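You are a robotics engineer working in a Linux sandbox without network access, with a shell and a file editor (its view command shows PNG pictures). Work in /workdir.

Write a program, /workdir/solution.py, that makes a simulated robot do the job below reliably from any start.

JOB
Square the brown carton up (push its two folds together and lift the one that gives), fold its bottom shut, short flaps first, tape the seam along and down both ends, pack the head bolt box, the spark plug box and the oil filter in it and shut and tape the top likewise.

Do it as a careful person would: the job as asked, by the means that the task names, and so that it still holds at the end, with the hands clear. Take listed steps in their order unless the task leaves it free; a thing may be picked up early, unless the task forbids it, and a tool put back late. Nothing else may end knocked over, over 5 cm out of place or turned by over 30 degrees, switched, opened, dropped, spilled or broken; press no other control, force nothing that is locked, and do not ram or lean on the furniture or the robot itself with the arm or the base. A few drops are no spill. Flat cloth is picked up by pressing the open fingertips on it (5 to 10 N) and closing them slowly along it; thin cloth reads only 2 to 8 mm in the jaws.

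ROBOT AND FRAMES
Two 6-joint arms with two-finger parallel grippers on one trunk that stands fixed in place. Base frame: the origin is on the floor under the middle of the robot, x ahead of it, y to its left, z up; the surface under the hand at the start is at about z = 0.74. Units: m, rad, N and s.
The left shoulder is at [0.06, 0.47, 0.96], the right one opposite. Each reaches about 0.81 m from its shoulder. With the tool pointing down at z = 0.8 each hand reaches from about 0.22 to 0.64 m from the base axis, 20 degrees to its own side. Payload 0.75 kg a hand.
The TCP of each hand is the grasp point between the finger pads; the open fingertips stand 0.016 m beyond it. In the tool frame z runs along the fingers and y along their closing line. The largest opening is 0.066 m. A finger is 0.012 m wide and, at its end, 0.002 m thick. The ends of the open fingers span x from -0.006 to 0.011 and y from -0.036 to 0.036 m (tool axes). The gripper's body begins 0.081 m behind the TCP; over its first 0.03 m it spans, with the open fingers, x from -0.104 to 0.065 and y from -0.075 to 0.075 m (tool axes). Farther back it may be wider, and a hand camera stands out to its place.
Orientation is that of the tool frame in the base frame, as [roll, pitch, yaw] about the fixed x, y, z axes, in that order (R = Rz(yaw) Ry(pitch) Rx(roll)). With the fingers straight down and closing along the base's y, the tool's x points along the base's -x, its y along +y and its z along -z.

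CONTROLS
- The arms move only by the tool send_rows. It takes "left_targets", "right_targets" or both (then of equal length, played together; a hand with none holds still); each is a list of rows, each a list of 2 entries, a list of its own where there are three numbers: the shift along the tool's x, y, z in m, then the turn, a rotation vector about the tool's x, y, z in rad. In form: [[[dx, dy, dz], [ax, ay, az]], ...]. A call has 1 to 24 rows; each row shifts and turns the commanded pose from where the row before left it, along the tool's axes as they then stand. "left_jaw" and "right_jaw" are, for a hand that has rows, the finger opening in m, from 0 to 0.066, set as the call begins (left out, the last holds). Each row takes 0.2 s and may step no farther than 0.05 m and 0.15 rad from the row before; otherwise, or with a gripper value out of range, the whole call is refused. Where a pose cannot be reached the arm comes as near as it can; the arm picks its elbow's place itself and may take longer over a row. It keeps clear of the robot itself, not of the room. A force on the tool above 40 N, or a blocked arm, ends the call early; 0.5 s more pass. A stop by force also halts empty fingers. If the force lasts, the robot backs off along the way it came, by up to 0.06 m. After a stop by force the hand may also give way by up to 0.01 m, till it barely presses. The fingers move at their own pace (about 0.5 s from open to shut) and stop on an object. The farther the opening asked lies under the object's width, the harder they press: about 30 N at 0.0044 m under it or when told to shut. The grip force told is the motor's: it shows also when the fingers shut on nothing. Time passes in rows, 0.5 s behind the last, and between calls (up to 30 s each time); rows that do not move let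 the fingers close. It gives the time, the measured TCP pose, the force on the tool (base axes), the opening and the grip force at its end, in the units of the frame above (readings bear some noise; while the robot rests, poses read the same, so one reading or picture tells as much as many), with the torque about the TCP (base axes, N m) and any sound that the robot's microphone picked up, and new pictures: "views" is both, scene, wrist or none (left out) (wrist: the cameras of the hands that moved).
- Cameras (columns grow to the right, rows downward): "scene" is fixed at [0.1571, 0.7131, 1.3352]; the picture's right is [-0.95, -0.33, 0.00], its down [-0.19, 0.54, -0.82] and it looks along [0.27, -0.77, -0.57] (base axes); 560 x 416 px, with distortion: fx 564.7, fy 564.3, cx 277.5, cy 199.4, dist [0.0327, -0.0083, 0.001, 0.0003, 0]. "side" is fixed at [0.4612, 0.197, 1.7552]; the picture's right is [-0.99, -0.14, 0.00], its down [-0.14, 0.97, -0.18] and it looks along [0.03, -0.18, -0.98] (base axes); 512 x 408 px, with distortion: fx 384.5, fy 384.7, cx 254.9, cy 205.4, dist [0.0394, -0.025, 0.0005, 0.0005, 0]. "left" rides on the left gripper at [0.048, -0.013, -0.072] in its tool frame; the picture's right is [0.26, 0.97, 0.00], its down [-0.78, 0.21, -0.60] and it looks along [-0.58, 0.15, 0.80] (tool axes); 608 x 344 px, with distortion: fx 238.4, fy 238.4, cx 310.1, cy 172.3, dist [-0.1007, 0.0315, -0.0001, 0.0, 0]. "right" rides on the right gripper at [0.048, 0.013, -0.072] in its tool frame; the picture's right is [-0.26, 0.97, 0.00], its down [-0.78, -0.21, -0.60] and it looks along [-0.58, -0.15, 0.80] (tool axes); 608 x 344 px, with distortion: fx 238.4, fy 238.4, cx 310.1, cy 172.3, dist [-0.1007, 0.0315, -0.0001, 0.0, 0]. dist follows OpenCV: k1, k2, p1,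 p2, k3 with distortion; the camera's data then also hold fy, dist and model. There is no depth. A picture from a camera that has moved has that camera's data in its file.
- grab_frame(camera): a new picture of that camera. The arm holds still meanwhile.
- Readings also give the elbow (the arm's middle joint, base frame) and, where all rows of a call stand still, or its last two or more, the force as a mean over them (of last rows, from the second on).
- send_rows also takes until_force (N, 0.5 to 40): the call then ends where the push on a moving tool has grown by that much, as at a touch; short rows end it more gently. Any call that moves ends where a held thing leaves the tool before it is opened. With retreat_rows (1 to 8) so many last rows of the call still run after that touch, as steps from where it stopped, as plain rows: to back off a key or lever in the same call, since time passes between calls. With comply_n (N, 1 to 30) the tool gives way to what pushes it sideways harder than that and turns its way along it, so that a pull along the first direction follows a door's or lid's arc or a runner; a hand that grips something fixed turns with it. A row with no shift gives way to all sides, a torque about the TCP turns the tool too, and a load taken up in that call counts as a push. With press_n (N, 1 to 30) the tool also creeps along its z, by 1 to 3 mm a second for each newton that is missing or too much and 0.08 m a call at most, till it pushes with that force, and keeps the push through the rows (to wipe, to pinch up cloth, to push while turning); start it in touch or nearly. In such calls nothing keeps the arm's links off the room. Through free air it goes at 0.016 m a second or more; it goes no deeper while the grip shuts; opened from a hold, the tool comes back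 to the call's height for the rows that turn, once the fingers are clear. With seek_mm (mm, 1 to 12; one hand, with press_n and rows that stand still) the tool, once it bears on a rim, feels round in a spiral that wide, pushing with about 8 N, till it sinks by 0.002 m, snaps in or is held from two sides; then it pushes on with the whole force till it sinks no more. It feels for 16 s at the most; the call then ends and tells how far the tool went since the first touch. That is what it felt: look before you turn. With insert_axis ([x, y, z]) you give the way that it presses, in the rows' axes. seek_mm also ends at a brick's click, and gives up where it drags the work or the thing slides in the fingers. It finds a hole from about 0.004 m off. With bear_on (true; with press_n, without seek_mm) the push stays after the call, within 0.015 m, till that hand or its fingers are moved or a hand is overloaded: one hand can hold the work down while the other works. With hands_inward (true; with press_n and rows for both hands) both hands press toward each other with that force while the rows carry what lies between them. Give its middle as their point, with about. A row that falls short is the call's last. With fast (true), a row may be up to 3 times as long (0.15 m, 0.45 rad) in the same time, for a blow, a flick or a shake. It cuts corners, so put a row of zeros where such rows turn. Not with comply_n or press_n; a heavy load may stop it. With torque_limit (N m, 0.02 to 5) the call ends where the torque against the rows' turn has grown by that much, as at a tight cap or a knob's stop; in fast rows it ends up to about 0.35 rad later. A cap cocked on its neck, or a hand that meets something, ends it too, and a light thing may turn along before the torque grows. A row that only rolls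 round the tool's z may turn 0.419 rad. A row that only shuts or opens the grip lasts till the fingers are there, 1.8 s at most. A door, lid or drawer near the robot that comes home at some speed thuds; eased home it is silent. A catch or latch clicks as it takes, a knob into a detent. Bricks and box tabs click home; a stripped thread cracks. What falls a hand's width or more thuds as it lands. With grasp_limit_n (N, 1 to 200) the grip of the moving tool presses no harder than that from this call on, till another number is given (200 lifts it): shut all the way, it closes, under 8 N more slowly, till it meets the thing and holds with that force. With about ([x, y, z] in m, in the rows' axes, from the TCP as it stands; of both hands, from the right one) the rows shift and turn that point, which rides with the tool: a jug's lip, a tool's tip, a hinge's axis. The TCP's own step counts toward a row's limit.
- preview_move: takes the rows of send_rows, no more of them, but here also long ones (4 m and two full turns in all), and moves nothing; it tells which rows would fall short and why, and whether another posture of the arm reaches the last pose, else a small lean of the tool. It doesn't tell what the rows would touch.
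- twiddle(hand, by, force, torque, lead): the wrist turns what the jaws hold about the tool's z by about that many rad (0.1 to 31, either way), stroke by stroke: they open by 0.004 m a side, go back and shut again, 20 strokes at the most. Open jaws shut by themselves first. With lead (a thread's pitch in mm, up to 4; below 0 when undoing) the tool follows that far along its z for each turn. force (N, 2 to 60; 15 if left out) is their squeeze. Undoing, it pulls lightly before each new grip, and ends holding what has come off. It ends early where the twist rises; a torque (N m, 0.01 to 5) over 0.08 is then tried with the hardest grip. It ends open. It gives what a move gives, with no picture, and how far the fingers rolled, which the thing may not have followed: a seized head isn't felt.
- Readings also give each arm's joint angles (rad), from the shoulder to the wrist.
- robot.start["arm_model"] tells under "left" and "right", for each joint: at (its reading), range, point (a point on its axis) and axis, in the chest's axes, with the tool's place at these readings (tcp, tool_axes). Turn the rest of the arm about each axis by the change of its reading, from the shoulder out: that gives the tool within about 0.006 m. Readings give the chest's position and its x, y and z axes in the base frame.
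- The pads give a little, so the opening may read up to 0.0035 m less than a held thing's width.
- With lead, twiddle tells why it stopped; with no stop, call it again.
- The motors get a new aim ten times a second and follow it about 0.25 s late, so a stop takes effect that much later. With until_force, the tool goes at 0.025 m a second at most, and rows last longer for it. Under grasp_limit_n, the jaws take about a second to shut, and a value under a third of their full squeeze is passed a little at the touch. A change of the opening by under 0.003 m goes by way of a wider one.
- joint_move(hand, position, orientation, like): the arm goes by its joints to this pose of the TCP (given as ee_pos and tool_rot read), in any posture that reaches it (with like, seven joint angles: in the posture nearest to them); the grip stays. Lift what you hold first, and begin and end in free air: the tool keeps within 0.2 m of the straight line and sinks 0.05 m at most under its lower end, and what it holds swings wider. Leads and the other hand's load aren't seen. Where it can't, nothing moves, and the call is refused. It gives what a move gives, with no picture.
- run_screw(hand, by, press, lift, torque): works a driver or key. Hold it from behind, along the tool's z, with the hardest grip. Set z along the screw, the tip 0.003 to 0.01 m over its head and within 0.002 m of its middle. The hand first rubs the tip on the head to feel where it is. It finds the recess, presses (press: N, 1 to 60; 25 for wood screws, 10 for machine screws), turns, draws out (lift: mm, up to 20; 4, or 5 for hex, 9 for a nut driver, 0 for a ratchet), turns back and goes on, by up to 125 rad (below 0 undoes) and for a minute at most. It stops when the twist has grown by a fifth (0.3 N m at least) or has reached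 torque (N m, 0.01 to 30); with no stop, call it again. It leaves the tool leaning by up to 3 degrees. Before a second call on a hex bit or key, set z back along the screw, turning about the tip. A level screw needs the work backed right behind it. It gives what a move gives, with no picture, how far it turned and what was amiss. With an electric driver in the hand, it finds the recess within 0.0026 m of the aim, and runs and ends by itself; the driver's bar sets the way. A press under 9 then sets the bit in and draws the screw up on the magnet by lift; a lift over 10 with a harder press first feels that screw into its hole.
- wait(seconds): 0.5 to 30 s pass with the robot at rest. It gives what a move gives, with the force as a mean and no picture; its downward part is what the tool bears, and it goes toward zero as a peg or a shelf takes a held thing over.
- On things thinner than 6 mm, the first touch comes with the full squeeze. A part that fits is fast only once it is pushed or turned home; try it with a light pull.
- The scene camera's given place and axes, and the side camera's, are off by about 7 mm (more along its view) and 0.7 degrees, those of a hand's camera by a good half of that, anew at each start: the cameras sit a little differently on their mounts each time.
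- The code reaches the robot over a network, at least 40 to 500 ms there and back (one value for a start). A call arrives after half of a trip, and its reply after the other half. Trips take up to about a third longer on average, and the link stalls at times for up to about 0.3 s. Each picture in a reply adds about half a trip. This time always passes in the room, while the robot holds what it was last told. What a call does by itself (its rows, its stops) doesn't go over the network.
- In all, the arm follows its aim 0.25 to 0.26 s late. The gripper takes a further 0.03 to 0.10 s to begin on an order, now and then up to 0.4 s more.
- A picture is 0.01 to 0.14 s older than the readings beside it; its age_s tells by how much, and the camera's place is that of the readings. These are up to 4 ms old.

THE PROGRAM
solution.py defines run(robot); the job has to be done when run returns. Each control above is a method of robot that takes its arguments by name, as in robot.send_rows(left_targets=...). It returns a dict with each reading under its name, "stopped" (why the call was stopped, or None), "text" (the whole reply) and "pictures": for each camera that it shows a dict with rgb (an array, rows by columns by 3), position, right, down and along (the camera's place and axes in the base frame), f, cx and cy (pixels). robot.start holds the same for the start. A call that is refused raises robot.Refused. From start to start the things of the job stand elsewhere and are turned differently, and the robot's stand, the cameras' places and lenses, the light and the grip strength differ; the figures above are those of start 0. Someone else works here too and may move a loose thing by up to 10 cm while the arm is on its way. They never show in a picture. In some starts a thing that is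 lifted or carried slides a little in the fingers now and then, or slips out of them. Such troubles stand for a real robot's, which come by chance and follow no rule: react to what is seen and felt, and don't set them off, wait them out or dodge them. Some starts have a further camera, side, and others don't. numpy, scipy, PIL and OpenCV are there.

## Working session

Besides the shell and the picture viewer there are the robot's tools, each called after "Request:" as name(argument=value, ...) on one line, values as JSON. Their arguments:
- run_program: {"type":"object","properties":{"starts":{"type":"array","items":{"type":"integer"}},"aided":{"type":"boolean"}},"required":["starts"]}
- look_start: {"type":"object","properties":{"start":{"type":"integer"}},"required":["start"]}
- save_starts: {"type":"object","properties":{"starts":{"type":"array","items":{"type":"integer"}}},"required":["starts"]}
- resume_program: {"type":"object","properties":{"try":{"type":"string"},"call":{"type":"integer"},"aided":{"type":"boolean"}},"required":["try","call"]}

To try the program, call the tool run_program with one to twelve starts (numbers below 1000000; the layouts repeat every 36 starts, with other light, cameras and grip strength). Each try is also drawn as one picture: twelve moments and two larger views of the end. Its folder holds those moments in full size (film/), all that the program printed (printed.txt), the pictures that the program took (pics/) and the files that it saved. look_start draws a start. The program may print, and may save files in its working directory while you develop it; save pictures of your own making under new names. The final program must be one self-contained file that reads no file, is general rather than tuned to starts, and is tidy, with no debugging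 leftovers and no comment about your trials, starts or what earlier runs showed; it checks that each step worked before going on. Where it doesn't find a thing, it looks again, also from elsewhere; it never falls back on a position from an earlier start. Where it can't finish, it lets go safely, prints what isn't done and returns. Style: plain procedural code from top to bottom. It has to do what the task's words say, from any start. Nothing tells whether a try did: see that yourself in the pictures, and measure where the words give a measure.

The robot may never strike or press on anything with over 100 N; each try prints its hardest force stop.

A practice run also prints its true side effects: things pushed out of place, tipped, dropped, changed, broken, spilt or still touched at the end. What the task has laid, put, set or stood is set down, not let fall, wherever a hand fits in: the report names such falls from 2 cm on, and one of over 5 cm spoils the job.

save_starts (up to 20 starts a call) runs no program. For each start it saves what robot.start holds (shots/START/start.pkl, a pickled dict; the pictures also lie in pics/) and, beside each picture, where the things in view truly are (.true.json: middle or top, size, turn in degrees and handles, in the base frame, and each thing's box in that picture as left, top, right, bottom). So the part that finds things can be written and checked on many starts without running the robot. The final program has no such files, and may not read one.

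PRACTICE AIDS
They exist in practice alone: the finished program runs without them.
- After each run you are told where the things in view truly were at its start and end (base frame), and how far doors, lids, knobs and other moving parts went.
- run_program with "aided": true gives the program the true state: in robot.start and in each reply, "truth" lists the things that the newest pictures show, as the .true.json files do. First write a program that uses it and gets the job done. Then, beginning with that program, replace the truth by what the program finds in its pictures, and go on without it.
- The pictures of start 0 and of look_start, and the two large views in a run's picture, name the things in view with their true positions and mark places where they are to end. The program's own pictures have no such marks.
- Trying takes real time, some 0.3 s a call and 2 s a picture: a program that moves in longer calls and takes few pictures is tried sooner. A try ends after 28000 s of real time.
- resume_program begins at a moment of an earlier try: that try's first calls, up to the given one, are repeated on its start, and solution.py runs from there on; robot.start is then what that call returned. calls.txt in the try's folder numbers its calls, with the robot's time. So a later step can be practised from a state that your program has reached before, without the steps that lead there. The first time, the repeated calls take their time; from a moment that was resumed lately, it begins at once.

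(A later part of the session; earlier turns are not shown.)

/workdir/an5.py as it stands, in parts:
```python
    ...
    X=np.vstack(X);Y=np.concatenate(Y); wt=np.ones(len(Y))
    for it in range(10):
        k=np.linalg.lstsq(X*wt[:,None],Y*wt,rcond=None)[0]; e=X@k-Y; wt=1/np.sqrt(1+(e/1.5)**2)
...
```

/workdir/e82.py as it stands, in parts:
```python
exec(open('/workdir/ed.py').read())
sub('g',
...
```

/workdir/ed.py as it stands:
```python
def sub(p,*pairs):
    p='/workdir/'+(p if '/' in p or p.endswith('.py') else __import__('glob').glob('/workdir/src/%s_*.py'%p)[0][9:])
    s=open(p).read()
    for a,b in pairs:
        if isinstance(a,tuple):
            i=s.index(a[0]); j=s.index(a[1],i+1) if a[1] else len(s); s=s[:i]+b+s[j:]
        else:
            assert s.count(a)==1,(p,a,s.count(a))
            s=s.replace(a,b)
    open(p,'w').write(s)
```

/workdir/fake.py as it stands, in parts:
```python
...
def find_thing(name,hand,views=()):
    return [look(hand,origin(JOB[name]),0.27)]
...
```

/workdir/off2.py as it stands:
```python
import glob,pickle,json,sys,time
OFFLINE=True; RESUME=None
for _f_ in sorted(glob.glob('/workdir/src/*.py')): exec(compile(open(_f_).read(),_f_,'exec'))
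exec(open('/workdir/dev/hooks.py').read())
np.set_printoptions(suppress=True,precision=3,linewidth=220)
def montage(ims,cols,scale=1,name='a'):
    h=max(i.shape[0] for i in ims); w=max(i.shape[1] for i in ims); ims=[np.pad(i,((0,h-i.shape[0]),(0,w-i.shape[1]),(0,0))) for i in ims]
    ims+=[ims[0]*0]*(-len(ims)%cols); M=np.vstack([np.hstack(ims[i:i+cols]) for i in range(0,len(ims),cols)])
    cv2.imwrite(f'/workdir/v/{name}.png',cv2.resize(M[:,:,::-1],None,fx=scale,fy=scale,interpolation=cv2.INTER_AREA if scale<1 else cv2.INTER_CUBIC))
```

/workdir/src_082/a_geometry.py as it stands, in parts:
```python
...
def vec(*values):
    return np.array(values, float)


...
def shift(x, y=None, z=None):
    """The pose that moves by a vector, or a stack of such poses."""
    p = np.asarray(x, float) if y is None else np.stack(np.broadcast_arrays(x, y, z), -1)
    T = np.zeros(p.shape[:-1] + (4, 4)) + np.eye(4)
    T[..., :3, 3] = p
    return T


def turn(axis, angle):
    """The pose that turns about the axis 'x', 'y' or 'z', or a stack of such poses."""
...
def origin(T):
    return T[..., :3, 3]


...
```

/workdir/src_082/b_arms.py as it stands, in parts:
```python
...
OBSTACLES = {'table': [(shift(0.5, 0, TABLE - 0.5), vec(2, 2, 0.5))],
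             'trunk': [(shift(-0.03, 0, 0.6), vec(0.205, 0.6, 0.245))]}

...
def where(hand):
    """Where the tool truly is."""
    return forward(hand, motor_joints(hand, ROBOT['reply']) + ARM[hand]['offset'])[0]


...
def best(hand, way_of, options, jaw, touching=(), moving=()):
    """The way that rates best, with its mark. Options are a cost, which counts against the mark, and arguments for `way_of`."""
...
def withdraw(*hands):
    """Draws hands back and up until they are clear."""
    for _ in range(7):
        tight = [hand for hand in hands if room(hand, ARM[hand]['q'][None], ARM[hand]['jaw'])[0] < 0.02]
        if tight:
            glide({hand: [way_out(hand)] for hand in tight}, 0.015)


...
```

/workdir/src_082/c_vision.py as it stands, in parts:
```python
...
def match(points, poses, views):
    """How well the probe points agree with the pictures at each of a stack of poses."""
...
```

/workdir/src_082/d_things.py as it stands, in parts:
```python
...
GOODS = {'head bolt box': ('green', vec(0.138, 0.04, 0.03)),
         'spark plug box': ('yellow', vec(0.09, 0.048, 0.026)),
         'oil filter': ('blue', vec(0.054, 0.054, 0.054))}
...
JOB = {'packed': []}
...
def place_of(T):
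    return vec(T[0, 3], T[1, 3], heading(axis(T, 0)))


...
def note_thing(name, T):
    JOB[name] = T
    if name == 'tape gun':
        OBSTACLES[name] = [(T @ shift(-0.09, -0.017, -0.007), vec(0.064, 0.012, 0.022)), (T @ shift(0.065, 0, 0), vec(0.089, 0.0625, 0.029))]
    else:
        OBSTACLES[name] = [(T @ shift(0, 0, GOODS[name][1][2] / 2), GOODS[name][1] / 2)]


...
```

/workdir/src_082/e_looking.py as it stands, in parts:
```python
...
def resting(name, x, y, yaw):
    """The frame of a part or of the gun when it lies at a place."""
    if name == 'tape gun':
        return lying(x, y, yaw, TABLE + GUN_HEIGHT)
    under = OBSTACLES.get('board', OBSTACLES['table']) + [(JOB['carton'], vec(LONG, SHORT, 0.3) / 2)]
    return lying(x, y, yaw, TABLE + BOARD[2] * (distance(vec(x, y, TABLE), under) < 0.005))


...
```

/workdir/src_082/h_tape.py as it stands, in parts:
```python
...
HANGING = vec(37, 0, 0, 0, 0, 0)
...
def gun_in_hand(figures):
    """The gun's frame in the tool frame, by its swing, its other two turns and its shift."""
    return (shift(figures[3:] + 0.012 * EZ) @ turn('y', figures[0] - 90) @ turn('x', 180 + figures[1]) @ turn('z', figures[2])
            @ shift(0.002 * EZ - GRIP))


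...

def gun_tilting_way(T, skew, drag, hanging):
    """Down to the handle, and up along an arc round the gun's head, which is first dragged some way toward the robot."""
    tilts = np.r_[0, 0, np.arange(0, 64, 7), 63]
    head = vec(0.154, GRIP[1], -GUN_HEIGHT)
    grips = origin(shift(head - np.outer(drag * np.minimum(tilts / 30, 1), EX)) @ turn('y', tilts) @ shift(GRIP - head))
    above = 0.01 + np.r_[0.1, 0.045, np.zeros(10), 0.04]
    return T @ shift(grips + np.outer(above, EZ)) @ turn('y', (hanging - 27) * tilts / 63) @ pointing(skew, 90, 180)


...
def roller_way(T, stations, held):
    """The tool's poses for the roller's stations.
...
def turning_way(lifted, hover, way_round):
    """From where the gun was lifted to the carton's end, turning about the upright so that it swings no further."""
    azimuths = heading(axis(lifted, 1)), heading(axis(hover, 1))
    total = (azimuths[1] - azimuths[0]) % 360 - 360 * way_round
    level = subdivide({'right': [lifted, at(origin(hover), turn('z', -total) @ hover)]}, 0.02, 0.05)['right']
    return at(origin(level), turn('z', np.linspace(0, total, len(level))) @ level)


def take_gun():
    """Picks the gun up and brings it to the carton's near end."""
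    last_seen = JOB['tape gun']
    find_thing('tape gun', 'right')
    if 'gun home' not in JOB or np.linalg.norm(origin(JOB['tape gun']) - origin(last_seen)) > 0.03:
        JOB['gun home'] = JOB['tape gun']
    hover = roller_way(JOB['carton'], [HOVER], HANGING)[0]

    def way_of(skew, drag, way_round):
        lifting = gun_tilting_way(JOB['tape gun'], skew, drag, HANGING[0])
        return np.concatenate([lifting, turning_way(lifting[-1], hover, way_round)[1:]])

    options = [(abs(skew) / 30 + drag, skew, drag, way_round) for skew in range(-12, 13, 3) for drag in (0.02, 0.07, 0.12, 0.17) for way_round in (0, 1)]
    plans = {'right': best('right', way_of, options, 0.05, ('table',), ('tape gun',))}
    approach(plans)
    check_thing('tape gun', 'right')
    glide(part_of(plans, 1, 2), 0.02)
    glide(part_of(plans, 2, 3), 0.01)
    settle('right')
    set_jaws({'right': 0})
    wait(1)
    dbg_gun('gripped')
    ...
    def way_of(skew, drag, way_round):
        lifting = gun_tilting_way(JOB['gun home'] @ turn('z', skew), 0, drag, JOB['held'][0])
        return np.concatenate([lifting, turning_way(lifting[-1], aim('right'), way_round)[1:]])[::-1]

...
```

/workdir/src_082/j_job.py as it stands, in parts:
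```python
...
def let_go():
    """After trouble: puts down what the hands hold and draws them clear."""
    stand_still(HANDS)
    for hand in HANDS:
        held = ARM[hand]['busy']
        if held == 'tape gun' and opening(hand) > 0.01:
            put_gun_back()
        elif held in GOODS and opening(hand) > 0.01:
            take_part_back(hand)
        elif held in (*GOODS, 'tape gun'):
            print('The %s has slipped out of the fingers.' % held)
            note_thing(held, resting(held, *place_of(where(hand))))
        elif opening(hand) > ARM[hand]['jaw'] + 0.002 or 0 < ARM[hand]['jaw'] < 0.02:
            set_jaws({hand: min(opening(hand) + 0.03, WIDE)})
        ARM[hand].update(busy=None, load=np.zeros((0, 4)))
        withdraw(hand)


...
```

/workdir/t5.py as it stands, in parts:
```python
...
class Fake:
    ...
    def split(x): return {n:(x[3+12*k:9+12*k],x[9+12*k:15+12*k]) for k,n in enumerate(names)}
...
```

```bash
cd /workdir; cat src/e_looking.py; cat src/d_things.py
```

```text
# ---------------------------------------------------------------- finding the things

AREA = {'left': vec(0.47, 0.17, 0), 'right': vec(0.47, -0.47, 0)}


def viewpoints(hand, target, span):
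    """Joint angles at which a hand's camera sees a target from above, clear of its fingers."""
    R = pointing(*np.array(list(product(range(-150, 181, 30), (85, 68, 52, 38), range(0, 360, 45)))).T)
    sight, lens = np.moveaxis(apply(R, [(-0.40, 0.11 * SIDE[hand], 0.91), (0.048, -0.013 * SIDE[hand], -0.072)]), 1, 0)
    T = (shift(target - span * sight - lens) @ R)[sight[:, 2] < -0.6]
    q, margin = [np.concatenate(both) for both in zip(joints(hand, T, 1), joints(hand, T, -1))]
    q = q[margin > 0.15]
    q = q[room(hand, q, WIDE, moving=(OTHER[hand],) * (not ARM[OTHER[hand]]['busy'])) > 0.04]
    return q if len(q) > 12 or span > 0.7 else viewpoints(hand, target, span + 0.05)


def look(hand, target, span, earlier=(), steep=0.5, toward=0 * EZ):
    """Takes a picture of a target from a handy place, unlike those of the earlier views and with nothing in between."""
    q = viewpoints(hand, target, span)
    lens = apply(forward(hand, q)[0], [(0.048, 0, -0.072)])[:, 0]
    sight = unit(target - lens)
    line = lens[:, None] + (target - lens)[:, None] * np.linspace(0, 0.85, 8)[:, None]
    cost = np.abs(q - ARM[hand]['q']).max(1) + 1.5 * (q[:, 4] * bend_of(hand) < 0) + 8 * steep * (1 + sight[:, 2])
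    cost += 40 * np.maximum(0.08 - distance_to_arm(line, OTHER[hand]).min(1), 0)
    cost += 3 * (room(hand, q, WIDE) < 0.04) - 20 * np.minimum(sight @ toward, 0.5)
    if 'carton' in JOB and distance(target, [(JOB['carton'], vec(LONG, SHORT, 0.25) / 2)]) > 0.01:
        cost += 100 * np.maximum(0.04 - distance(line, OBSTACLES['carton']).min(1), 0)
    for view in earlier:
        cost += 15 * np.maximum(sight @ unit(target - origin(eye(view))) - 0.75, 0)
    for k in np.argsort(cost)[:4]:
        try:
            travel(hand, q[k])
            break
        except RuntimeError as trouble:
            print('Taking another viewpoint:', trouble)
    return take(hand)


def tour(hand, target):
    """Six pictures of a target, in postures as unlike as can be."""
    q = viewpoints(hand, target, 0.35)
    q = q[room(hand, q, WIDE) > 0.045]
    traits = np.column_stack([2 * q[:, :3], 0.6 * forward(hand, q)[0][:, :3, :3].reshape(-1, 9), 0.5 * np.sign(q[:, 4])])
    chosen = [np.abs(q - ARM[hand]['q']).sum(1).argmin()]
    while len(chosen) < 6:
        chosen.append(np.linalg.norm(traits[:, None] - traits[chosen], axis=-1).min(1).argmax())
    views = []
    while chosen:
        k = chosen.pop(np.abs(q[chosen] - ARM[hand]['q']).max(1).argmin())
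        try:
            travel(hand, q[k])
        except RuntimeError as trouble:
            print('Leaving out a viewpoint:', trouble)
        views.append(take(hand))
    return views


def calibrate(views, place):
    """Fits the flat carton's place, the arms' joint offsets and the cameras' mounts to the views.

    Takes them into use, and says so, if the pictures agree with them.
    """
    names = HANDS + ('scene',)
    arm = [0.02, 0.02, 0.02, 0.04, 0.04, 0.06] + [0.004] * 3 + [0.007] * 3
    spread = [0.03, 0.03, 5] + arm + arm + [0.001] * 6 + [0.007, 0.007] + [0.012] * 4

    def errors(figures):
        return dict(zip(names, figures[3:].reshape(3, 2, 6)))

    figures, _, share = fit(lambda figures: tube_shape([*figures[:3], 2]), views, np.r_[place, np.zeros(36)], spread, (30, 20, 12, 6, 3, 3),
                            lambda figures: [eye(view, *errors(figures)[view['name']]) for view in views])
    dbg('calibrated', figures[:3], share, figures[3:] * 1000)
    if share < 0.85:
        return False
    for name, (offset, correction) in errors(figures).items():
        CAMERA[name]['correction'] = correction
        if name in HANDS:
            ARM[name]['offset'] = offset
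            take_bearings(name)
            ARM[name]['aim'] = where(name)
    note_tube([*figures[:3], 2])
    return True


def near_edge(view):
    """How far ahead the table begins: at the straight step from dark to bright, not far from the nearest thing on it."""
    nearest = min(block(T, half)[:, 0].min() for name in ('carton', 'board', 'tape gun') for T, half in OBSTACLES[name])
    xs = nearest + np.arange(-0.1, 0.04, 0.003)
    brightness = seen_as(view, 'white', origin(shift(xs[:, None], np.arange(-0.25, 0.3, 0.01), TABLE)))[0]
    steps = np.percentile(brightness[4:] - brightness[:-4], 70, axis=1)
    dbg('EDGE', nearest, xs[2 + steps.argmax()], steps.max())
    return xs[2 + steps.argmax()] + 0.005 if steps.max() > 0.12 else nearest


def survey():
    """Finds the flat carton, calibrates on it, and finds the parts and the tape gun."""
    OBSTACLES['unknown things'] = [(shift(0.45, 0, TABLE), vec(0.3, 0.8, 0.07))]
    note_leaflet(lying(0.58, 0, 0), 3)
    middle = vec(0.43, -0.15, TABLE)
    views = []
    for _ in range(4):
        for hand in HANDS:
            park(hand)
        scene = take('scene')
        for hand in HANDS:
            views.append(look(hand, middle, 0.45, views))
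            park(hand)
        place = search(tube_shape((0, 0, 0, 2)), [scene] + views[-2:], vec(0.43, -0.12, -90), (0.2, 0.24), np.arange(-63, 64, 9), 0.02)
        taken = [scene]
        for hand in HANDS:
            taken += tour(hand, origin(on_its_side(*place, 2)))
            park(hand)
        if calibrate(taken, place):
            break
    else:
        raise RuntimeError('the flat carton was not found')
    beyond = vec(0.72, -0.15, 0)
    taken.append(look('right', beyond + 0.82 * EZ, 0.42, steep=0))
    leaflet = search(leaflet_shape(lying(0, 0, 0)), taken, beyond, (0.18, 0.24), np.arange(-21, 22, 7), 0.02)
    dbg_leaflet(leaflet, taken)
    note_leaflet(lying(*leaflet) @ shift(-0.01, 0, 0), 0.44)
    park('right')
    overview = [scene, look('left', AREA['left'] + TABLE * EZ, 0.42, steep=1)]
    for name in GOODS:
        overview = find_thing(name, 'left', overview)
    bolts, can = origin(JOB['head bolt box']), origin(JOB['oil filter'])
    board = lying(*((bolts + can) / 2)[:2], heading(can - bolts) + 90)
    OBSTACLES['board'] = [(board, BOARD * vec(0.5, 0.53, 1))]
    find_thing('tape gun', 'right', [scene, look('right', AREA['right'] + TABLE * EZ, 0.4, steep=1)])
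    del OBSTACLES['unknown things']
    JOB['near edge'] = near_edge(scene)


def resting(name, x, y, yaw):
    """The frame of a part or of the gun when it lies at a place."""
    if name == 'tape gun':
        return lying(x, y, yaw, TABLE + GUN_HEIGHT)
    under = OBSTACLES.get('board', OBSTACLES['table']) + [(JOB['carton'], vec(LONG, SHORT, 0.3) / 2)]
    return lying(x, y, yaw, TABLE + BOARD[2] * (distance(vec(x, y, TABLE), under) < 0.005))


def thing_shape(name, T):
    return gun_shape(T) if name == 'tape gun' else good_shape(name, T)


def spot_thing(name, views, guess, reach):
    """Where a part or the gun best matches the views, and whether the newest of them show it surely."""
    yaws = np.zeros(1) if name == 'oil filter' else np.arange(-180, 180, 15)
    place = search(thing_shape(name, at(resting(name, *guess)[2, 3] * EZ, np.eye(4))), views, guess, reach, yaws, 0.012)
    height = resting(name, *place)[2, 3]
    place, doubt, share = fit(lambda place: thing_shape(name, lying(*place, height)), [view for view in views if view['name'] in HANDS][-2:],
                              place, (0.01, 0.01, 8), (8, 5, 3))
    dbg_thing(name, place, doubt, share)
    return place, share > 0.6 and doubt[:2].max() < 0.0012 and (name == 'oil filter' or doubt[2] < 1.5)


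def find_thing(name, hand, views=()):
    """Finds a part or the gun in the views at hand, or else by looking closer and all round. Gives the views."""
    views = list(views)
    known = name in JOB
    guess = place = place_of(JOB[name]) if known else AREA[hand]
    for corner in ((0, 0), (0, 0), (0, 0), (-1, -1), (0, 0), (1, 1), (0, 0), (-1, 1), (0, 0), (1, -1), (0, 0)):
        if views:
            place, sure = spot_thing(name, views[-3:], guess, 0.12 if known and len(views) < 3 else 0.28)
            confirmed = np.linalg.norm(place[:2] - guess[:2]) < 0.015 or sum(view['name'] in HANDS for view in views) > 1
            if sure and confirmed:
                note_thing(name, resting(name, *place))
                return views
        if any(corner):
            views.append(look(hand, vec(*(guess[:2] + 0.1 * vec(*corner)), TABLE), 0.42))
        else:
            views.append(look(hand, vec(*place[:2], TABLE + 0.03), 0.27, [view for view in views[-2:] if view['name'] == hand]))
    raise RuntimeError('the %s was not found' % name)


def check_thing(name, hand):
    """Takes a last look from where the hand is, and objects if a part or the gun has been moved."""
    known, height = place_of(JOB[name]), JOB[name][2, 3]
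    for camera in (hand, 'scene'):
        place, _, share = fit(lambda place: thing_shape(name, lying(*place, height)), [take(camera)], known, (0.004, 0.004, 3), (12, 6, 3))
        dbg('LAST LOOK', name, camera, (place - known) * vec(1000, 1000, 1), share); dbg_save('last')
        if share > (0.33 if camera == hand else 0.6) and np.linalg.norm(place[:2] - known[:2]) < 0.009:
            return
    raise RuntimeError('the %s has been moved' % name)


def scan_flaps(shape_of, views, figures):
    """The figures with the flaps' angles, if they hold any, set one by one to where they cover most card."""
    for k in range(len(figures) - 1, 3, -1):
        tries = [np.r_[figures[:k], angle, figures[k + 1:]] for angle in (figures[k], *range(-75 if k > 5 else 0, 100, 15))]
        figures = max(tries, key=lambda other: cover(shape_of(other), views) - 10 * abs(other[k] - figures[k]))
    return figures


def find_carton(shape_of, guesses, spread):
    """The figures, beginning with x, y and yaw, of the carton's shape, starting from the likeliest of some guesses."""
    views = []
    target = origin(JOB['carton']) + 0.02 * EZ
    for _ in range(4):
        for hand in HANDS:
            if not ARM[hand]['busy']:
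                views.append(look(hand, target, 0.33, views[-3:], steep=0.15))
        latest = views[-2:] + [take('scene')]
        results = [fit(shape_of, latest, guesses[0], spread, (16, 8, 4, 3))]
        results.append(fit(shape_of, latest, scan_flaps(shape_of, latest, results[0][0]), spread, (16, 8, 4, 3)))
        for guess in guesses:
            figures = np.array(guess, float)
            for _ in range(2):
                if max(share for _, _, share in results) < 0.85:
                    place = search(shape_of(np.r_[0, 0, 0, figures[3:]]), latest, np.array(guess[:3]), 0.14, np.arange(-50, 51, 10), 0.02)
                    figures = scan_flaps(shape_of, latest, np.r_[place, figures[3:]])
                    results.append(fit(shape_of, latest, figures, spread, (16, 8, 4, 3)))
        figures, doubt, share = max(results, key=lambda result: result[2])
        scanned = scan_flaps(shape_of, latest, figures)
        if (np.abs(scanned - figures)[6:] > 20).any():
            other = fit(shape_of, latest, scanned, spread, (16, 8, 4, 3))
            figures, doubt, share = other if other[2] > share - 0.03 else (figures, doubt, share)
        dbg_carton(figures, doubt, share, len(results))
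        if share > 0.7 and doubt[:2].max() < 0.002:
            return figures
        target[:2] = figures[:2]
    raise RuntimeError('the carton was not found as it should be')


def find_tube():
    x, y, yaw, square = JOB['tube']
    guesses = [(x, y, yaw, angle) for angle in (square, 2, 30, 55, 80)]
    note_tube(find_carton(tube_shape, guesses, (0.02, 0.02, 6, 15)))


def find_standing():
    lower = JOB['lower']

    def state(figures):
        return standing(*figures[:3], lower), figures[3], figures[4:], lower

    guesses = [np.r_[place_of(JOB['carton']), JOB['square'], JOB['upper'][:2], longs] for longs in (JOB['upper'][2:], (0, 0), (-60, 0))]
    note_carton(*state(find_carton(lambda figures: carton_shape(*state(figures)), guesses, [0.02, 0.02, 6, 5] + [12] * 4)))


def check_carton(*cameras):
    """Takes a last look from where the hands are, and objects if the carton has been moved."""
    views = [take(name) for name in cameras + ('scene',)]
    known = place_of(JOB['carton'])
    about_origin = inverse(lying(*known, 0)) @ JOB['carton']

    def shape_of(place):
        return carton_shape(lying(*place, 0) @ about_origin, JOB['square'], JOB['upper'], JOB['lower'])

    place, _, share = fit(shape_of, views, known, (0.01, 0.01, 4), (14, 6, 4))
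    if share < 0.5:
        place = search(shape_of((0, 0, 0)), views, known, 0.12, np.arange(-30, 31, 10), 0.02)
        place, _, share = fit(shape_of, views, place, (0.02, 0.02, 6), (16, 8, 4))
    dbg_check(place - known, share)
    if share > 0.5 and (np.linalg.norm(place[:2] - known[:2]) > 0.007 or abs(place[2] - known[2]) > 4):
        note_carton(lying(*place, 0) @ about_origin, JOB['square'], JOB['upper'], JOB['lower'])
        raise RuntimeError('the carton has been moved')


# ---------------------------------------------------------------- the things
#
# The carton's frame lies in the middle of its four walls: x runs along the seam, z toward the flaps that are uppermost.
# Its flaps are listed as those at -x, +x, -y and +y; their angles are 0 in line with the wall and 90 when shut.

LONG, SHORT, WALL, FLAP, CARD = 0.22, 0.15, 0.101, 0.0756, 0.004
END_WALL = LONG / 2 + CARD
SHORT_HINGE = vec(-0.112, 0, 0.047)
LONG_HINGE = vec(0, -0.077, 0.0505)
LID = 0.0525
UPRIGHT, SHUT = np.zeros(4), np.full(4, 90.0)

# A part's frame lies in the middle of its foot, with x along its length.
GOODS = {'head bolt box': ('green', vec(0.138, 0.04, 0.03)),
         'spark plug box': ('yellow', vec(0.09, 0.048, 0.026)),
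         'oil filter': ('blue', vec(0.054, 0.054, 0.054))}
BOARD = vec(0.16, 0.27, 0.008)

# The gun's frame, as it lies: x from the handle to the head, z up from its side plate.
GUN_HEIGHT = 0.029
GRIP = vec(-0.10, -0.017, 0)
ROLL = vec(0.036, 0.01, 0)
ROLLER = vec(0.1415, -0.05, 0)
ROLLER_RADIUS = 0.0125

# The leaflet's frame lies in the middle of its lower edge, with x pointing away from the reader.
LEAFLET = turn('y', -63) @ shift(0.1485, 0, 0)

# What is known so far about the things.
JOB = {'packed': []}


def carton_boxes(T, square=90, upper=UPRIGHT, lower=UPRIGHT):
    """The walls and flaps as boxes. `square` is the angle between the walls at the corner at -x, -y."""
    slant = vec(cos(square), sin(square), 0) * SHORT / 2
    walls = (shift(-LONG / 2, 0, 0) @ turn('z', square + 180), shift(LONG / 2, 0, 0) @ turn('z', square),
             shift(-slant), shift(slant) @ turn('z', 180))
    boxes = []
    for k, wall in enumerate(walls):
        length, hinge = (SHORT, SHORT_HINGE[2]) if k < 2 else (LONG, LONG_HINGE[2])
        middle = T @ wall @ shift(0, -CARD / 2, 0)
        boxes.append((middle, vec(length / 2, CARD / 2, hinge)))
        for way, angle in ((1, upper[k]), (-1, lower[k])):
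            flap = middle @ shift(0, 0, way * hinge) @ turn('x', -way * angle) @ shift(0, 0, way * FLAP / 2)
            boxes.append((flap, vec(length / 2 - 0.0035, CARD / 2, FLAP / 2)))
    return boxes


def carton_shape(*state):
    return [('brown', block(T, half)[[0, 1, 5, 4, 3, 2, 6, 7]]) for T, half in carton_boxes(*state)]


def on_its_side(x, y, yaw, square):
    """The carton's frame when it lies on the long wall whose middle is at x, y, with its bottom flaps at -y."""
    return lying(x, y, yaw) @ shift(SHORT / 2 * cos(square), 0, CARD + SHORT / 2 * sin(square)) @ turn('x', 90)


def tube_shape(figures):
    return carton_shape(on_its_side(*figures), figures[3])


def standing(x, y, yaw, lower):
    """The carton's frame when it stands on its lower flaps, whether they are open or shut."""
    return lying(x, y, yaw, TABLE + LID + (FLAP - CARD / 2) * cos(lower[2]))


def place_of(T):
    return vec(T[0, 3], T[1, 3], heading(axis(T, 0)))


def good_shape(name, T):
    """The can, or the printed top of a box."""
    paint, (length, width, height) = GOODS[name]
    if paint == 'blue':
        return [(paint, drum(T, (0.0255, 0.0255), (0, height - 0.005))), (paint, drum(T, (0.0255, 0.016), (height - 0.005, height - 0.001)))]
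    return [(paint, block(T @ shift(0, 0.16 * width, height), vec(length / 2, 0.34 * width, 0))),
            ('white', block(T @ shift(0, -0.34 * width, height), vec(length / 2, 0.16 * width, 0)))]


def gun_shape(T):
    return [('red', drum(T @ shift(ROLL), (0.0367, 0.0367), (0.026, 0.026))),
            ('red', block(T @ shift(-0.0875, -0.017, 0.001), vec(0.0635, 0.009, 0.014)))]


def leaflet_shape(T):
    """Its two rows of drawings."""
    return [('print', drum(T @ LEAFLET @ shift(up, across, 0), (0.038, 0.038), (0, 0)))
            for up in (-0.09, 0.042) for across in (-0.15, -0.05, 0.05, 0.15)]


def note_leaflet(T, width):
    OBSTACLES['leaflet'] = [(T @ LEAFLET @ shift(0, 0, -0.04), vec(0.155, width / 2, 0.045))]


def note_carton(T, square, upper, lower):
    JOB.update(carton=T, square=square, upper=np.array(upper, float), lower=np.array(lower, float))
    OBSTACLES['carton'] = carton_boxes(T, square, upper, lower)


def note_tube(figures):
    JOB['tube'] = np.array(figures, float)
    note_carton(on_its_side(*figures), figures[3], UPRIGHT, UPRIGHT)


def note_thing(name, T):
    JOB[name] = T
    if name == 'tape gun':
        OBSTACLES[name] = [(T @ shift(-0.09, -0.017, -0.007), vec(0.064, 0.012, 0.022)), (T @ shift(0.065, 0, 0), vec(0.089, 0.0625, 0.029))]
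    else:
        OBSTACLES[name] = [(T @ shift(0, 0, GOODS[name][1][2] / 2), GOODS[name][1] / 2)]


def rim_points(boxes):
    """Points along the edges of the thin boxes of a carton."""
    ring = np.array([(x, 0, z) for x in np.linspace(-1, 1, 7) for z in (-1, 0, 1) if abs(x) == 1 or z])
    return np.vstack([apply(T, ring * half) for T, half in boxes])


def clearance(points, moving):
    """How far points are from the things on the table, apart from those that are `moving`."""
    boxes = [box for name in OBSTACLES if name not in moving + ('table',) for box in OBSTACLES[name]]
    return distance(points, boxes).min()
```

```bash
cd /workdir; cat > g2.py <<'E'
import re,glob,numpy as np
for nm in ('tape gun','head bolt box','spark plug box','oil filter'):
    good=[];bad=[]
    for f in sorted(glob.glob('runs/08[012]*/log.txt')):
        for l in open(f):
            m=re.match(r'THING %s \[(.*?)\] doubt \[(.*?)\] share (\S+) true \(\((.*?)\) (\S+)'%nm,l)
            if m:
                p=np.array(m[1].split(),float);d=np.array(m[2].split(),float);t=np.array(m[4].split(),float)
                if d[:2].max()>1.2 or float(m[3])<0.6: continue
                (good if np.linalg.norm(p[:2]-t[:2])<0.025 else bad).append((round(float(m[3]),2),f[5:16]))
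    print(nm,len(good),sorted(good)[:10],'BAD',bad)
E
python3 g2.py; grep -h 'gun left' runs/08[12]*/log.txt | awk '{printf "%s %s %s %s | ",$3,$4,$5,$6}'; echo; grep -h -A1 'LAST LOOK tape' runs/08[12]*/log.txt | grep -c scene; grep -c 'tape gun has been moved' runs/0[78]*/printed.txt | grep -v ':0'; cat src/i_packing.py
```

```text
tape gun 244 [(0.7, '082_start55'), (0.71, '080_start38'), (0.72, '081_start38'), (0.72, '082_start98'), (0.73, '080_start66'), (0.73, '080_start66'), (0.73, '080_start66'), (0.74, '080_start39'), (0.74, '080_start66'), (0.74, '080_start66')] BAD [(0.66, '082_start38'), (0.68, '082_start38'), (0.65, '082_start38'), (0.93, '082_start50')]
head bolt box 99 [(0.62, '082_start55'), (0.7, '081_start57'), (0.71, '080_start39'), (0.71, '080_start57'), (0.71, '080_start64'), (0.71, '081_start64'), (0.73, '080_start36'), (0.76, '080_start64'), (0.76, '082_start55'), (0.78, '081_start40')] BAD [(0.89, '081_start71')]
spark plug box 88 [(0.63, '081_start64'), (0.65, '080_start59'), (0.65, '081_start80'), (0.65, '082_start46'), (0.67, '080_start40'), (0.67, '082_start98'), (0.68, '081_start98'), (0.69, '080_start36'), (0.69, '081_start53'), (0.69, '081_start80')] BAD []
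oil filter 88 [(0.63, '081_start64'), (0.68, '081_start38'), (0.7, '081_start64'), (0.72, '080_start38'), (0.75, '080_start48'), (0.8, '080_start37'), (0.8, '081_start37'), (0.81, '080_start57'), (0.82, '081_start64'), (0.83, '081_start64')] BAD [(0.6, '081_start64')]
[ 0.006 -0.003 -12.402] | [ 0.001 -0.001 -13.294] | [ 0.003 -0.002 -13.539] | [ 0. -0.001 -13.191] | [ 0. -0.001 -13.394] | [ 0. -0.001 -13.765] | [ 0.005 0. 12.218] | [ -0. 0.001 -11.247] | [ 0.003 -0.001 -12.089] | [ -0.001 -0. -12.021] | [ 0.004 -0.003 -12.259] | [ 0.002 -0.002 -11.802] | [ 0.003 -0.001 -15.283] | [ 0.004 -0.001 9.457] | [-0.003 -0.002 6.07 ] | [0.002 0. 5.427]  | [ 0.005 0.001 -0.532] | [-0.003 0.001 1.921]  | [0. 0.001 8.379]  | [-0. 0.001 1.892]  | [0. 0.002 5.11 ] | [0. 0.001 4.341]  | [ 0.005 -0.001 14.669] | [ 0.002 0.001 -12.117] | [ 0.004 -0.001 -15.775] | [ 0.001 0.002 -12.252] | [ 0.003 0.001 -15.186] | [ 0.004 0.001 14.726] | [ 0.005 0. 10.938] | [ 0.004 0. 14.223] | [ 0.006 -0.001 2.019] | [ 0.003 -0. 14.255] | [ 0.006 -0.001 14.405] | [ 0. -0.001 14.115] | [ 0.003 -0.001 14.163] | [ 0.002 -0.001 14.572] | [ 0.003 -0.003 9.036] | [ 0. -0.002 15.301] | [ 0.001 -0.003 15.227] | [-0.001 -0.003 15.346]  | [ 0.001 -0.002 15.167] | [ 0.006 -0.003 -10. | [ 0.01 -0.003 -9.707] | [ 0.006 0.001 12.076] | [ 0.007 0.002 11.863] | [ 0.019 -0. 0.755] | [0.001 0.001 0.917]  | [ 0.003 -0.001 -0.004] | [ 0.005 -0.001 0.388] | [0.01 0.001 2.228]  | [ 0.014 -0.002 -14.598] | [ 0.004 0.001 -14.411] | [ 0.003 -0.003 9.25 | [ 0.003 -0.001 12.283] | 
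0


# ---------------------------------------------------------------- packing
#
# Only the right hand reaches down into the carton, so the left hand first brings within its reach what lies beyond.

# Where each part goes on the carton's floor (x, y, yaw), clear of the short flaps' sweep, and how far the hand leans there.
BERTHS = {'head bolt box': (0.044, 0, 90, -16), 'spark plug box': (-0.029, -0.041, 0, -18), 'oil filter': (-0.012, 0.022, 45, 0)}
PACKING_PLACE = vec(0.41, -0.21, -90)

# How far from its shoulder a loaded wrist may be, and how far out each part may be lifted.
LADEN_REACH = 0.567
LEVER = {'head bolt box': 0.575, 'spark plug box': 0.65, 'oil filter': 0.62}


def grip_on(name, turned, pitch=0, lean=0):
    """The tool's pose in a part's frame, with the fingers across its width. Fingers that lean tip the part as they shut."""
    height = GOODS[name][1][2] * (0.52 if name == 'oil filter' else 0.25)
    return fingertip(shift(0, 0, height + 0.012 * abs(sin(lean))) @ turn('x', lean) @ pointing(turned, 90 - pitch))


def jaw_for(name):
    return min(GOODS[name][1][1] + 0.015, WIDE)


def excess(hand, name, T):
    """By what level step the tool is too far from the shoulder to bear a part."""
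    d = origin(T) - WRIST * axis(T, 2) - SHOULDER[hand]
    level = d * vec(1, 1, 0)
    over = np.maximum(np.linalg.norm(level, axis=-1) - np.sqrt(LADEN_REACH ** 2 - d[..., 2] ** 2),
                      np.linalg.norm((origin(T) - SHOULDER[hand])[..., :2], axis=-1) - LEVER[name])
    return unit(level) * np.maximum(over, 0)[..., None]


def dragged(hand, name, start):
    """The tool's pose from which a part can be lifted, after it has been dragged there, lengthwise if that helps."""
    if not excess(hand, name, start).any():
        return start
    along, across = np.mgrid[-0.18:0.181:0.01, -0.1:0.101:0.01].reshape(2, -1)
    sideways = unit(axis(start, 1) * vec(1, 1, 0))
    poses = shift(np.outer(along, np.cross(EZ, sideways)) + np.outer(across, sideways)) @ start
    costs = 0.3 * np.abs(along) + np.abs(across) + 2 * np.maximum(np.abs(across) - 0.025, 0)
    return poses[(costs + 10 * np.linalg.norm(excess(hand, name, poses), axis=1)).argmin()]


def carrying_way(hand, name, start, end, way_round, height):
    """Down to the tool's pose `start`, along the table if that is far off, up, across while turning, and down to `end`."""
    lifting = dragged(hand, name, start)
    turning = (heading(axis(end, 1)) - heading(axis(start, 1))) % 360 - 360 * way_round
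    places = np.linspace(origin(lifting), origin(end), 7) * vec(1, 1, 0) + height * EZ
    across = at(places, turn('z', np.linspace(0, turning, 7)) @ np.array([start] * 4 + [turn('z', -turning) @ end] * 3))
    return np.concatenate([shift(0, 0, vec(0.09, 0.045, 0)) @ start, [lifting], shift(-excess(hand, name, across)) @ across, [end]])


def berth(name, T):
    x, y, yaw, lean = BERTHS[name]
    return T @ shift(x, y, 2 * CARD - LID + GOODS[name][1][1] / 2 * abs(sin(lean))) @ turn('z', yaw) @ turn('x', lean)


def turns_for(name):
    return range(0, 360, 45 if name == 'oil filter' else 180)


def plan_packing(name, place, T):
    """The right hand's plan for taking a part from a place into the carton at T."""
    def way_of(turned, facing, pitch, way_round):
        over_the_rim = T[2, 3] + LID + FLAP + 0.02 + grip_on(name, 0)[2, 3]
        start, end = resting(name, *place) @ grip_on(name, turned, pitch), berth(name, T) @ grip_on(name, facing, pitch)
        return carrying_way('right', name, start, end, way_round, over_the_rim)

    ends = sorted(product(turns_for(name), (0, 10, -10, 20, -20)),
                  key=lambda end: -rate('right', [berth(name, T) @ grip_on(name, *end)], jaw_for(name), ('table', 'carton'))[0])
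    options = [(0, turned, *end, way_round) for end in ends[:3] for turned in turns_for(name) for way_round in (0, 1)]
    return best('right', way_of, options, jaw_for(name), ('table', 'board', 'carton'), (name,))


def left_grips(name):
    """The left hand's handiest grips on a part where it lies. For one that lies far off the hand comes slantwise and askew."""
    skews, leans = {'head bolt box': ((0, 13, -13, 25, -25), (0, 7, -7, 14, -14)),
                    'spark plug box': ((0, 10, -10), (0, 7, -7, 14, -14)), 'oil filter': ((0,), (0,))}[name]
    grips = []
    for turned, skew, pitch, lean in product(turns_for(name), skews, (0, 20, -20, 38, -38), leans):
        way = shift(0, 0, vec(0.09, 0)) @ JOB[name] @ grip_on(name, turned + skew, pitch, lean)
        cost = abs(skew) / 80 + abs(pitch) / 300 + abs(lean) / 40 + np.linalg.norm(excess('left', name, way[1])) / 0.12
        grips.append((cost + 1 - rate('left', way, WIDE, ('table', 'board'), (name,))[0], turned, skew, pitch, lean))
    return sorted(grips)[:8]


def plan_bringing(name, place, grips):
    """The left hand's plan for taking a part to another place on the table. On the way it may nudge the other parts."""
    def poses(turned, skew, pitch, lean, round_end):
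        return JOB[name] @ grip_on(name, turned + skew, pitch, lean), resting(name, *place) @ grip_on(name, round_end, pitch)

    def way_of(way_round, *choice):
        start, end = poses(*choice)
        return carrying_way('left', name, start, end, way_round, max(start[2, 3], end[2, 3]) + 0.08)

    options = [(cost + np.linalg.norm(excess('left', name, poses(*grip, round_end)[1])) / 0.03, way_round, *grip, round_end)
               for cost, *grip in grips for round_end in (0, 180) for way_round in (0, 1)]
    plan = best('left', way_of, options, WIDE, ('table', 'board', *GOODS), (name,))
    plan['mark'] = min(plan['mark'], 1 - np.linalg.norm(excess('left', name, plan['way'][-1])) / 0.02)
    return plan


def handover_places(name, T):
    """Free and level places for a part beside the carton at T that the right hand can reach, the handiest first."""
    places = np.array(list(product(np.arange(JOB['near edge'] + 0.035, 0.46, 0.02), T[1, 3] + np.arange(0.165, 0.32, 0.015), range(0, 180, 30))))
    places = places[np.linalg.norm(places[:, :2] - SHOULDER['right'][:2], axis=1) < 0.565]
    feet = apply(lying(*places.T), np.array(list(product(np.linspace(-1, 1, 5), (-1, 1), (0,)))) * GOODS[name][1] / 2)
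    from_board = distance(feet, [(board, half + EZ) for board, half in OBSTACLES['board']])
    others = [box for other in OBSTACLES if other not in (name, 'table', 'board') for box in OBSTACLES[other]]
    free = distance(feet + 0.015 * EZ, others).min(1)
    costs = np.linalg.norm(places[:, :2] - vec(0.32, 0), axis=1) / 4 - np.minimum(free, 0.08)
    usable = ((from_board.min(1) > 0.006) | (from_board.max(1) < -0.012)) & (free > 0.025) & (feet[..., 0].min(1) > JOB['near edge'] - 0.015)
    return places[usable][np.argsort(costs[usable])]


def plan_next_move(name):
    """A mark for getting a part into the carton, the hand that has to move it next, that hand's plan, and the place to which it goes first."""
    T = JOB['carton']
    plan = plan_packing(name, place_of(JOB[name]), T)
    top, grips = (plan['mark'] + 0.15, 'right', plan, None), None
    for tried, place in enumerate(handover_places(name, T)[:50]):
        if top[0] > 0.4 - tried / 120:
            break
        mark = plan_packing(name, place, T)['mark'] + 0.1
        if mark > top[0]:
            grips = grips or left_grips(name)
            plan = plan_bringing(name, place, grips)
            top = max(top, (min(mark - 0.1, plan['mark']), 'left', plan, place), key=lambda option: option[0])
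    return top


def packing_mark(T):
    """How well the right hand can take the parts into the carton if it stands at T."""
    standing_now = OBSTACLES['carton']
    OBSTACLES['carton'] = carton_boxes(T, JOB['square'], JOB['upper'], JOB['lower'])
    mark = 1
    for name in GOODS:
        if name not in JOB['packed'] and mark > 0:
            places = [place_of(JOB[name]), *handover_places(name, T)[:2]]
            mark = min(mark, 0.5 + max(plan_packing(name, place, T)['mark'] for place in places))
    OBSTACLES['carton'] = standing_now
    return mark


def release(hand):
    """Lowers a part until it is felt to rest on something, and lets go of it."""
    feel({hand: -EZ}, 0.03, 0.003, 0.002)
    dbg_part(ARM[hand]['busy'], hand, 'down')
    set_jaws({hand: min(opening(hand) + 0.012, WIDE)})
    ARM[hand].update(busy=None, load=np.zeros((0, 4)))


def set_down(hand, pose):
    """Sets a part down at the tool's pose, and lifts the hand."""
    above = aim(hand)
    name, width = ARM[hand]['busy'], opening(hand)
    glide({hand: [shift(0.085 * EZ) @ pose]}, 0.015)
    settle(hand)
    press({hand: [shift(0.012 * EZ) @ pose]}, 0.008)
    if opening(hand) < width - 0.01 or width < 0.01:
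        raise RuntimeError('the %s has slipped out of the fingers' % name)
    release(hand)
    glide({hand: [shift(0.03 * EZ) @ pose, above]}, 0.012)
    dbg_part(name, hand, 'left')


def take_part_back(hand):
    """Sets a part down where it was lifted, or right here if it is as good as down."""
    way, name = JOB['carrying way'], ARM[hand]['busy']
    if where(hand)[2, 3] < way[3, 2, 3] + 0.012:
        release(hand)
        glide({hand: [aim(hand, 0.05 * EZ)]}, 0.012)
    else:
        nearest = 4 + np.linalg.norm(origin(way[4:11]) - origin(aim(hand)), axis=1).argmin()
        glide({hand: [aim(hand, (way[4] - aim(hand))[2, 3] * EZ), *way[nearest:3:-1]]}, 0.015)
        set_down(hand, way[3])
    note_thing(name, resting(name, *origin(aim(hand))[:2], heading(axis(aim(hand), 1)) + 90))


def move_part(name, hand, plan):
    way = JOB['carrying way'] = plan['way']
    approach({hand: plan})
    glide({hand: way[1:2]}, 0.02)
    settle(hand)
    check_thing(name, hand)
    glide({hand: way[2:3]}, 0.01)
    settle(hand)
    set_jaws({hand: 0})
    wait(0.5)
    dbg_part(name, hand, 'gripped')
    if not 0.02 < opening(hand) < plan['jaw'] - 0.003 or ROBOT['reply'][hand + '_gripper_force'] < 8:
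        raise RuntimeError('the %s is not in the fingers' % name)
    del OBSTACLES[name]
    ARM[hand].update(busy=name, load=np.array([[0, 0, 0.008, 0.02]]))
    press({hand: way[3:4]}, 0.003)
    glide({hand: way[4:11]}, 0.015)
    settle(hand)
    dbg_part(name, hand, 'carried')
    set_down(hand, way[11])


def pack(name):
    for tried in range(4):
        find_thing(name, 'right' if JOB[name][1, 3] < 0.06 else 'left')
        if (np.abs(apply(inverse(JOB['carton']), origin(JOB[name])))[:2] < vec(LONG, SHORT) / 2).all():
            del OBSTACLES[name]
            JOB['packed'].append(name)
            return
        mark, hand, plan, place = plan_next_move(name)
        dbg('handing', mark, place)
        if mark < -0.1 and not tried:
            bring_carton([packing_mark], PACKING_PLACE)
        elif hand == 'right':
            move_part(name, hand, plan)
            JOB['packed'].append(name)
            dbg_mark(name[:2] + 'in')
            return
        else:
            move_part(name, hand, plan)
            note_thing(name, resting(name, *place))
            park('left')
            dbg_mark(name[:2] + 'over')
    raise RuntimeError('the %s cannot be brought within reach' % name)


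def make_ready_for_packing():
    spread_near_flap()
    bring_carton([packing_mark], PACKING_PLACE)
```

```bash
cd /workdir; cat > e83.py <<'E'
exec(open('/workdir/ed.py').read())
sub('b', ("""             'trunk': [(shift(-0.03, 0, 0.6), vec(0.205, 0.6, 0.245))]}""",
 """             'trunk': [(shift(-0.03, 0, 0.6), vec(0.205, 0.6, 0.245))] + [(shift(0.06, y, 0.83), vec(0.1, 0.1, 0.1)) for y in (-0.47, 0.47)]}"""))
sub('h', ('''def gun_tilting_way(T, skew, drag, hanging):
    """Down to the handle, and up along an arc round the gun's head, which is first dragged some way toward the robot."""''',
 '''def gun_tilting_way(T, skew, drag, hanging, lean=0):
    """Down to the handle, and up along an arc round the gun's head, which is first dragged some way toward the robot.

    Close to the trunk, the hand starts out leaning away from it.
    """'''),
 ("turn('y', (hanging - 27) * tilts / 63)", "turn('y', np.interp(tilts, (0, 63), (lean, hanging - 27)))"),
 (("    last_seen = JOB['tape gun']", "    hover = roller_way("), '''    last_seen = JOB['tape gun']
    find_thing('tape gun', 'right')
    moved_by_another = not JOB.pop('gun fell', False) and np.linalg.norm(origin(JOB['tape gun']) - origin(last_seen)) > 0.03
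    if 'gun home' not in JOB or moved_by_another:
        JOB['gun home'] = JOB['tape gun']
'''),
 (("    def way_of(skew, drag, way_round):\n        lifting = gun_tilting_way(JOB['tape gun']", "    plans = {'right': best('right', way_of, options, 0.05"), '''    def way_of(skew, drag, lean, way_round):
        lifting = gun_tilting_way(JOB['tape gun'], skew, drag, HANGING[0], lean)
        return np.concatenate([lifting, turning_way(lifting[-1], hover, way_round)[1:]])

    options = [(abs(skew) / 30 + 2.5 * drag + abs(lean - 1) / 80, skew, drag, lean, way_round)
               for skew in range(-12, 13, 3) for drag in (0.02, 0.07, 0.12, 0.17) for lean in (0, 25) for way_round in (0, 1)]
'''.replace('abs(lean - 1)','lean')))
sub('e', ("share > 0.6 and doubt[:2].max() < 0.0012", "share > (0.7 if name == 'tape gun' else 0.6) and doubt[:2].max() < 0.0012"))
sub('j', ("""        elif held in (*GOODS, 'tape gun'):
            print('The %s has slipped out of the fingers.' % held)
            note_thing(held, resting(held, *place_of(where(hand))))
""", """        elif held == 'tape gun':
            print('The tape gun has slipped out of the fingers.')
            note_thing(held, resting(held, *place_of(where(hand) @ gun_in_hand(JOB['held']))))
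            JOB['gun fell'] = True
        elif held in GOODS:
            print('The %s has slipped out of the fingers.' % held)
            note_thing(held, resting(held, *place_of(where(hand))))
"""), ("range(7)", "range(10)"))
E
python3 e83.py; cat fake.py | head -60; cat f9.py; cat ff.sh
```

```text
exec(open('/workdir/off2.py').read())
LAY=pickle.load(open('/workdir/layouts.pkl','rb'))
VERB=[False]; NOTE=[]
def dbg(*a):
    if a and a[0]=='approach': NOTE.append('/'.join('%.1f'%m for m,_ in a[1].values()))
    if a and a[0]=='drag': NOTE.append('drag>%s'%(None if a[3] is None else '%.2f,%.2f,%d'%tuple(a[3])))
    if VERB[0]: print(*[_f(x) for x in a])
def dbg_reply(paths):
    c,r=spheres('left',ARM['left']['q'][None],ARM['left']['jaw']); d=(distance_to_arm(c,'right')-r).min()
    if d<0.005: NOTE.append('ARMS%d'%(d*1000))
def dbg_truth(*a,**k): pass
def command_for(hand,q,drag): return forward(hand,q)[0]
class FakeRobot:
    def __init__(s):
        s.q={h:joints(h,shift(0.33,0.42*SIDE[h],1.06)@pointing(0,80),1)[0] for h in HANDS}; s.jaw={h:WIDE for h in HANDS}; s.t=0; s.n=0; s.start=s.reply()
    def reply(s):
        r=dict(stopped=None,text='\nheard: rip snap\n',clock=s.t); s.n+=1
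        for h in HANDS:
            T=forward(h,s.q[h])[0]; r.update({h+'_joint angles':np.insert(s.q[h],2,0),h+'_ee_pos':origin(T),h+'_tool_rot':Rotation.from_matrix(T[:3,:3]).as_euler('xyz'),h+'_finger_gap':s.jaw[h],h+'_ft_force':np.zeros(3),h+'_gripper_force':30})
        return r
    def send_rows(s,**k):
        for h in HANDS:
            if h+'_targets' in k: s.q[h]=ARM[h]['q'].copy(); n=len(k[h+'_targets'])
            if h+'_jaw' in k: s.jaw[h]=k[h+'_jaw']
        s.t+=0.2*n+0.8; return s.reply()
    def joint_move(s,**k): s.t+=2; return s.reply()
    def wait(s,seconds): s.t+=seconds; return s.reply()
def feel(directions,farthest,*a,**k):
    press({h:[aim(h,0.006*d)] for h,d in directions.items()}); return {h:aim(h) for h in directions}
def lag(hand): return 0.004*axis(aim(hand),2)*vec(1,1,0)/max(np.linalg.norm(axis(aim(hand),2)[:2]),0.1)
def settle(*h): pass
def take(name): ROBOT['robot'].t+=2; return dict(name=name,q=ARM[name]['q'] if name in HANDS else None,mount=shift(0.048,0,-0.072))
def eye(view): return forward(view['name'],view['q'])[0]@view['mount']
def roller_place(): return apply(inverse(JOB['carton']) @ where('right') @ gun_in_hand(JOB['held']), ROLLER) * vec(-1, 0, 1) - LID * EZ
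def find_carton(shape_of,guesses,spread):
    views=[]
    for hand in HANDS:
        if not ARM[hand]['busy']: views.append(look(hand,origin(JOB['carton'])+0.02*EZ,0.33,views,steep=0.15))
    return np.array(guesses[0],float)
def break_open(plans,along): return feel_table(plans,{'left':0,'right':0.008})
def check_carton(*c): pass
def find_thing(name,hand,views=()):
    return [look(hand,origin(JOB[name]),0.27)]
LEAF={s:place_of(lying(x,y,w)@shift(-0.1065,0,0)) for s,(x,y,w) in {34:(0.694,-0.026,-15),26:(0.702,-0.167,-7),8:(0.749,-0.194,12),3:(0.761,-0.162,-7),25:(0.761,-0.117,-4),14:(0.751,-0.272,-1)}.items()}
BASE=dict(OBSTACLES)
def setup(s):
    L=LAY[s]; JOB.clear(); JOB['packed']=[]; OBSTACLES.clear(); OBSTACLES.update(BASE); NOTE.clear()
    for h in HANDS: ARM[h].update(load=np.zeros((0,4)),busy=None)
    start_arms(FakeRobot()); note_tube([*L['carton'],2])
    note_leaflet(lying(*LEAF.get(s,(0.66,-0.15,0))),0.44)
    b=lying(*L['spark plug box']); OBSTACLES['board']=[(b@shift(0,0,0),BOARD*vec(0.5,0.53,1))]
    for n in list(GOODS)+['tape gun']: note_thing(n,resting(n,*L[n]))
    JOB['near edge']=pickle.load(open('/workdir/edges.pkl','rb'))[s]
def trial(steps,starts=range(36)):
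    for s in starts:
        setup(s); t=time.time()
        try:
            for f in steps: NOTE.append('|'); f()
        except RuntimeError as e: NOTE.append('FAIL %s'%e); VERB[0] and traceback.print_exc()
        print('%2d'%s,' '.join(NOTE),'  sim %d cpu %.0f'%(ROBOT['robot'].t,time.time()-t),flush=True)
exec(open('/workdir/fake.py').read())
SW=[25]
def measure_held_gun(*a):
    h=JOB['held'].copy(); h[0]=SW[0]; note_held_gun(h); return True
_press=press
M=[9]
def press(ways,*a,**k):
    if 'right' in ways and ARM['right']['busy']=='tape gun':
        w=subdivide({'right':[aim('right')]+list(ways['right'])},0.01,0.06)['right']; q,m=follow('right',w,bend_of('right'))
        if m<0.15: NOTE.append('%s%.2f:j%d'%(sys._getframe(1).f_code.co_name[:2]+sys._getframe(2).f_code.co_name[:9],m,np.minimum(q-LOWEST-vec(0,0,0.36,0,0,0),HIGHEST-q).min(0).argmin()))
    return _press(ways,*a,**k)
def a(): JOB.pop('tube',None); at_taping_place(np.array([90,90,53,53.])); tape_seam()
for SW[0] in ((22,),(52,))[int(sys.argv[1])]:
    print('swing',SW[0]); trial([a],[0,2,5,9,12,17,21,26,30])
#!/bin/bash
cd /workdir; export OMP_NUM_THREADS=1; (timeout ${2:-560} python3 $1 0 > v/f0.txt 2>&1 & timeout ${2:-560} python3 $1 1 > v/f1.txt 2>&1; wait); sort -n v/f0.txt v/f1.txt
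```

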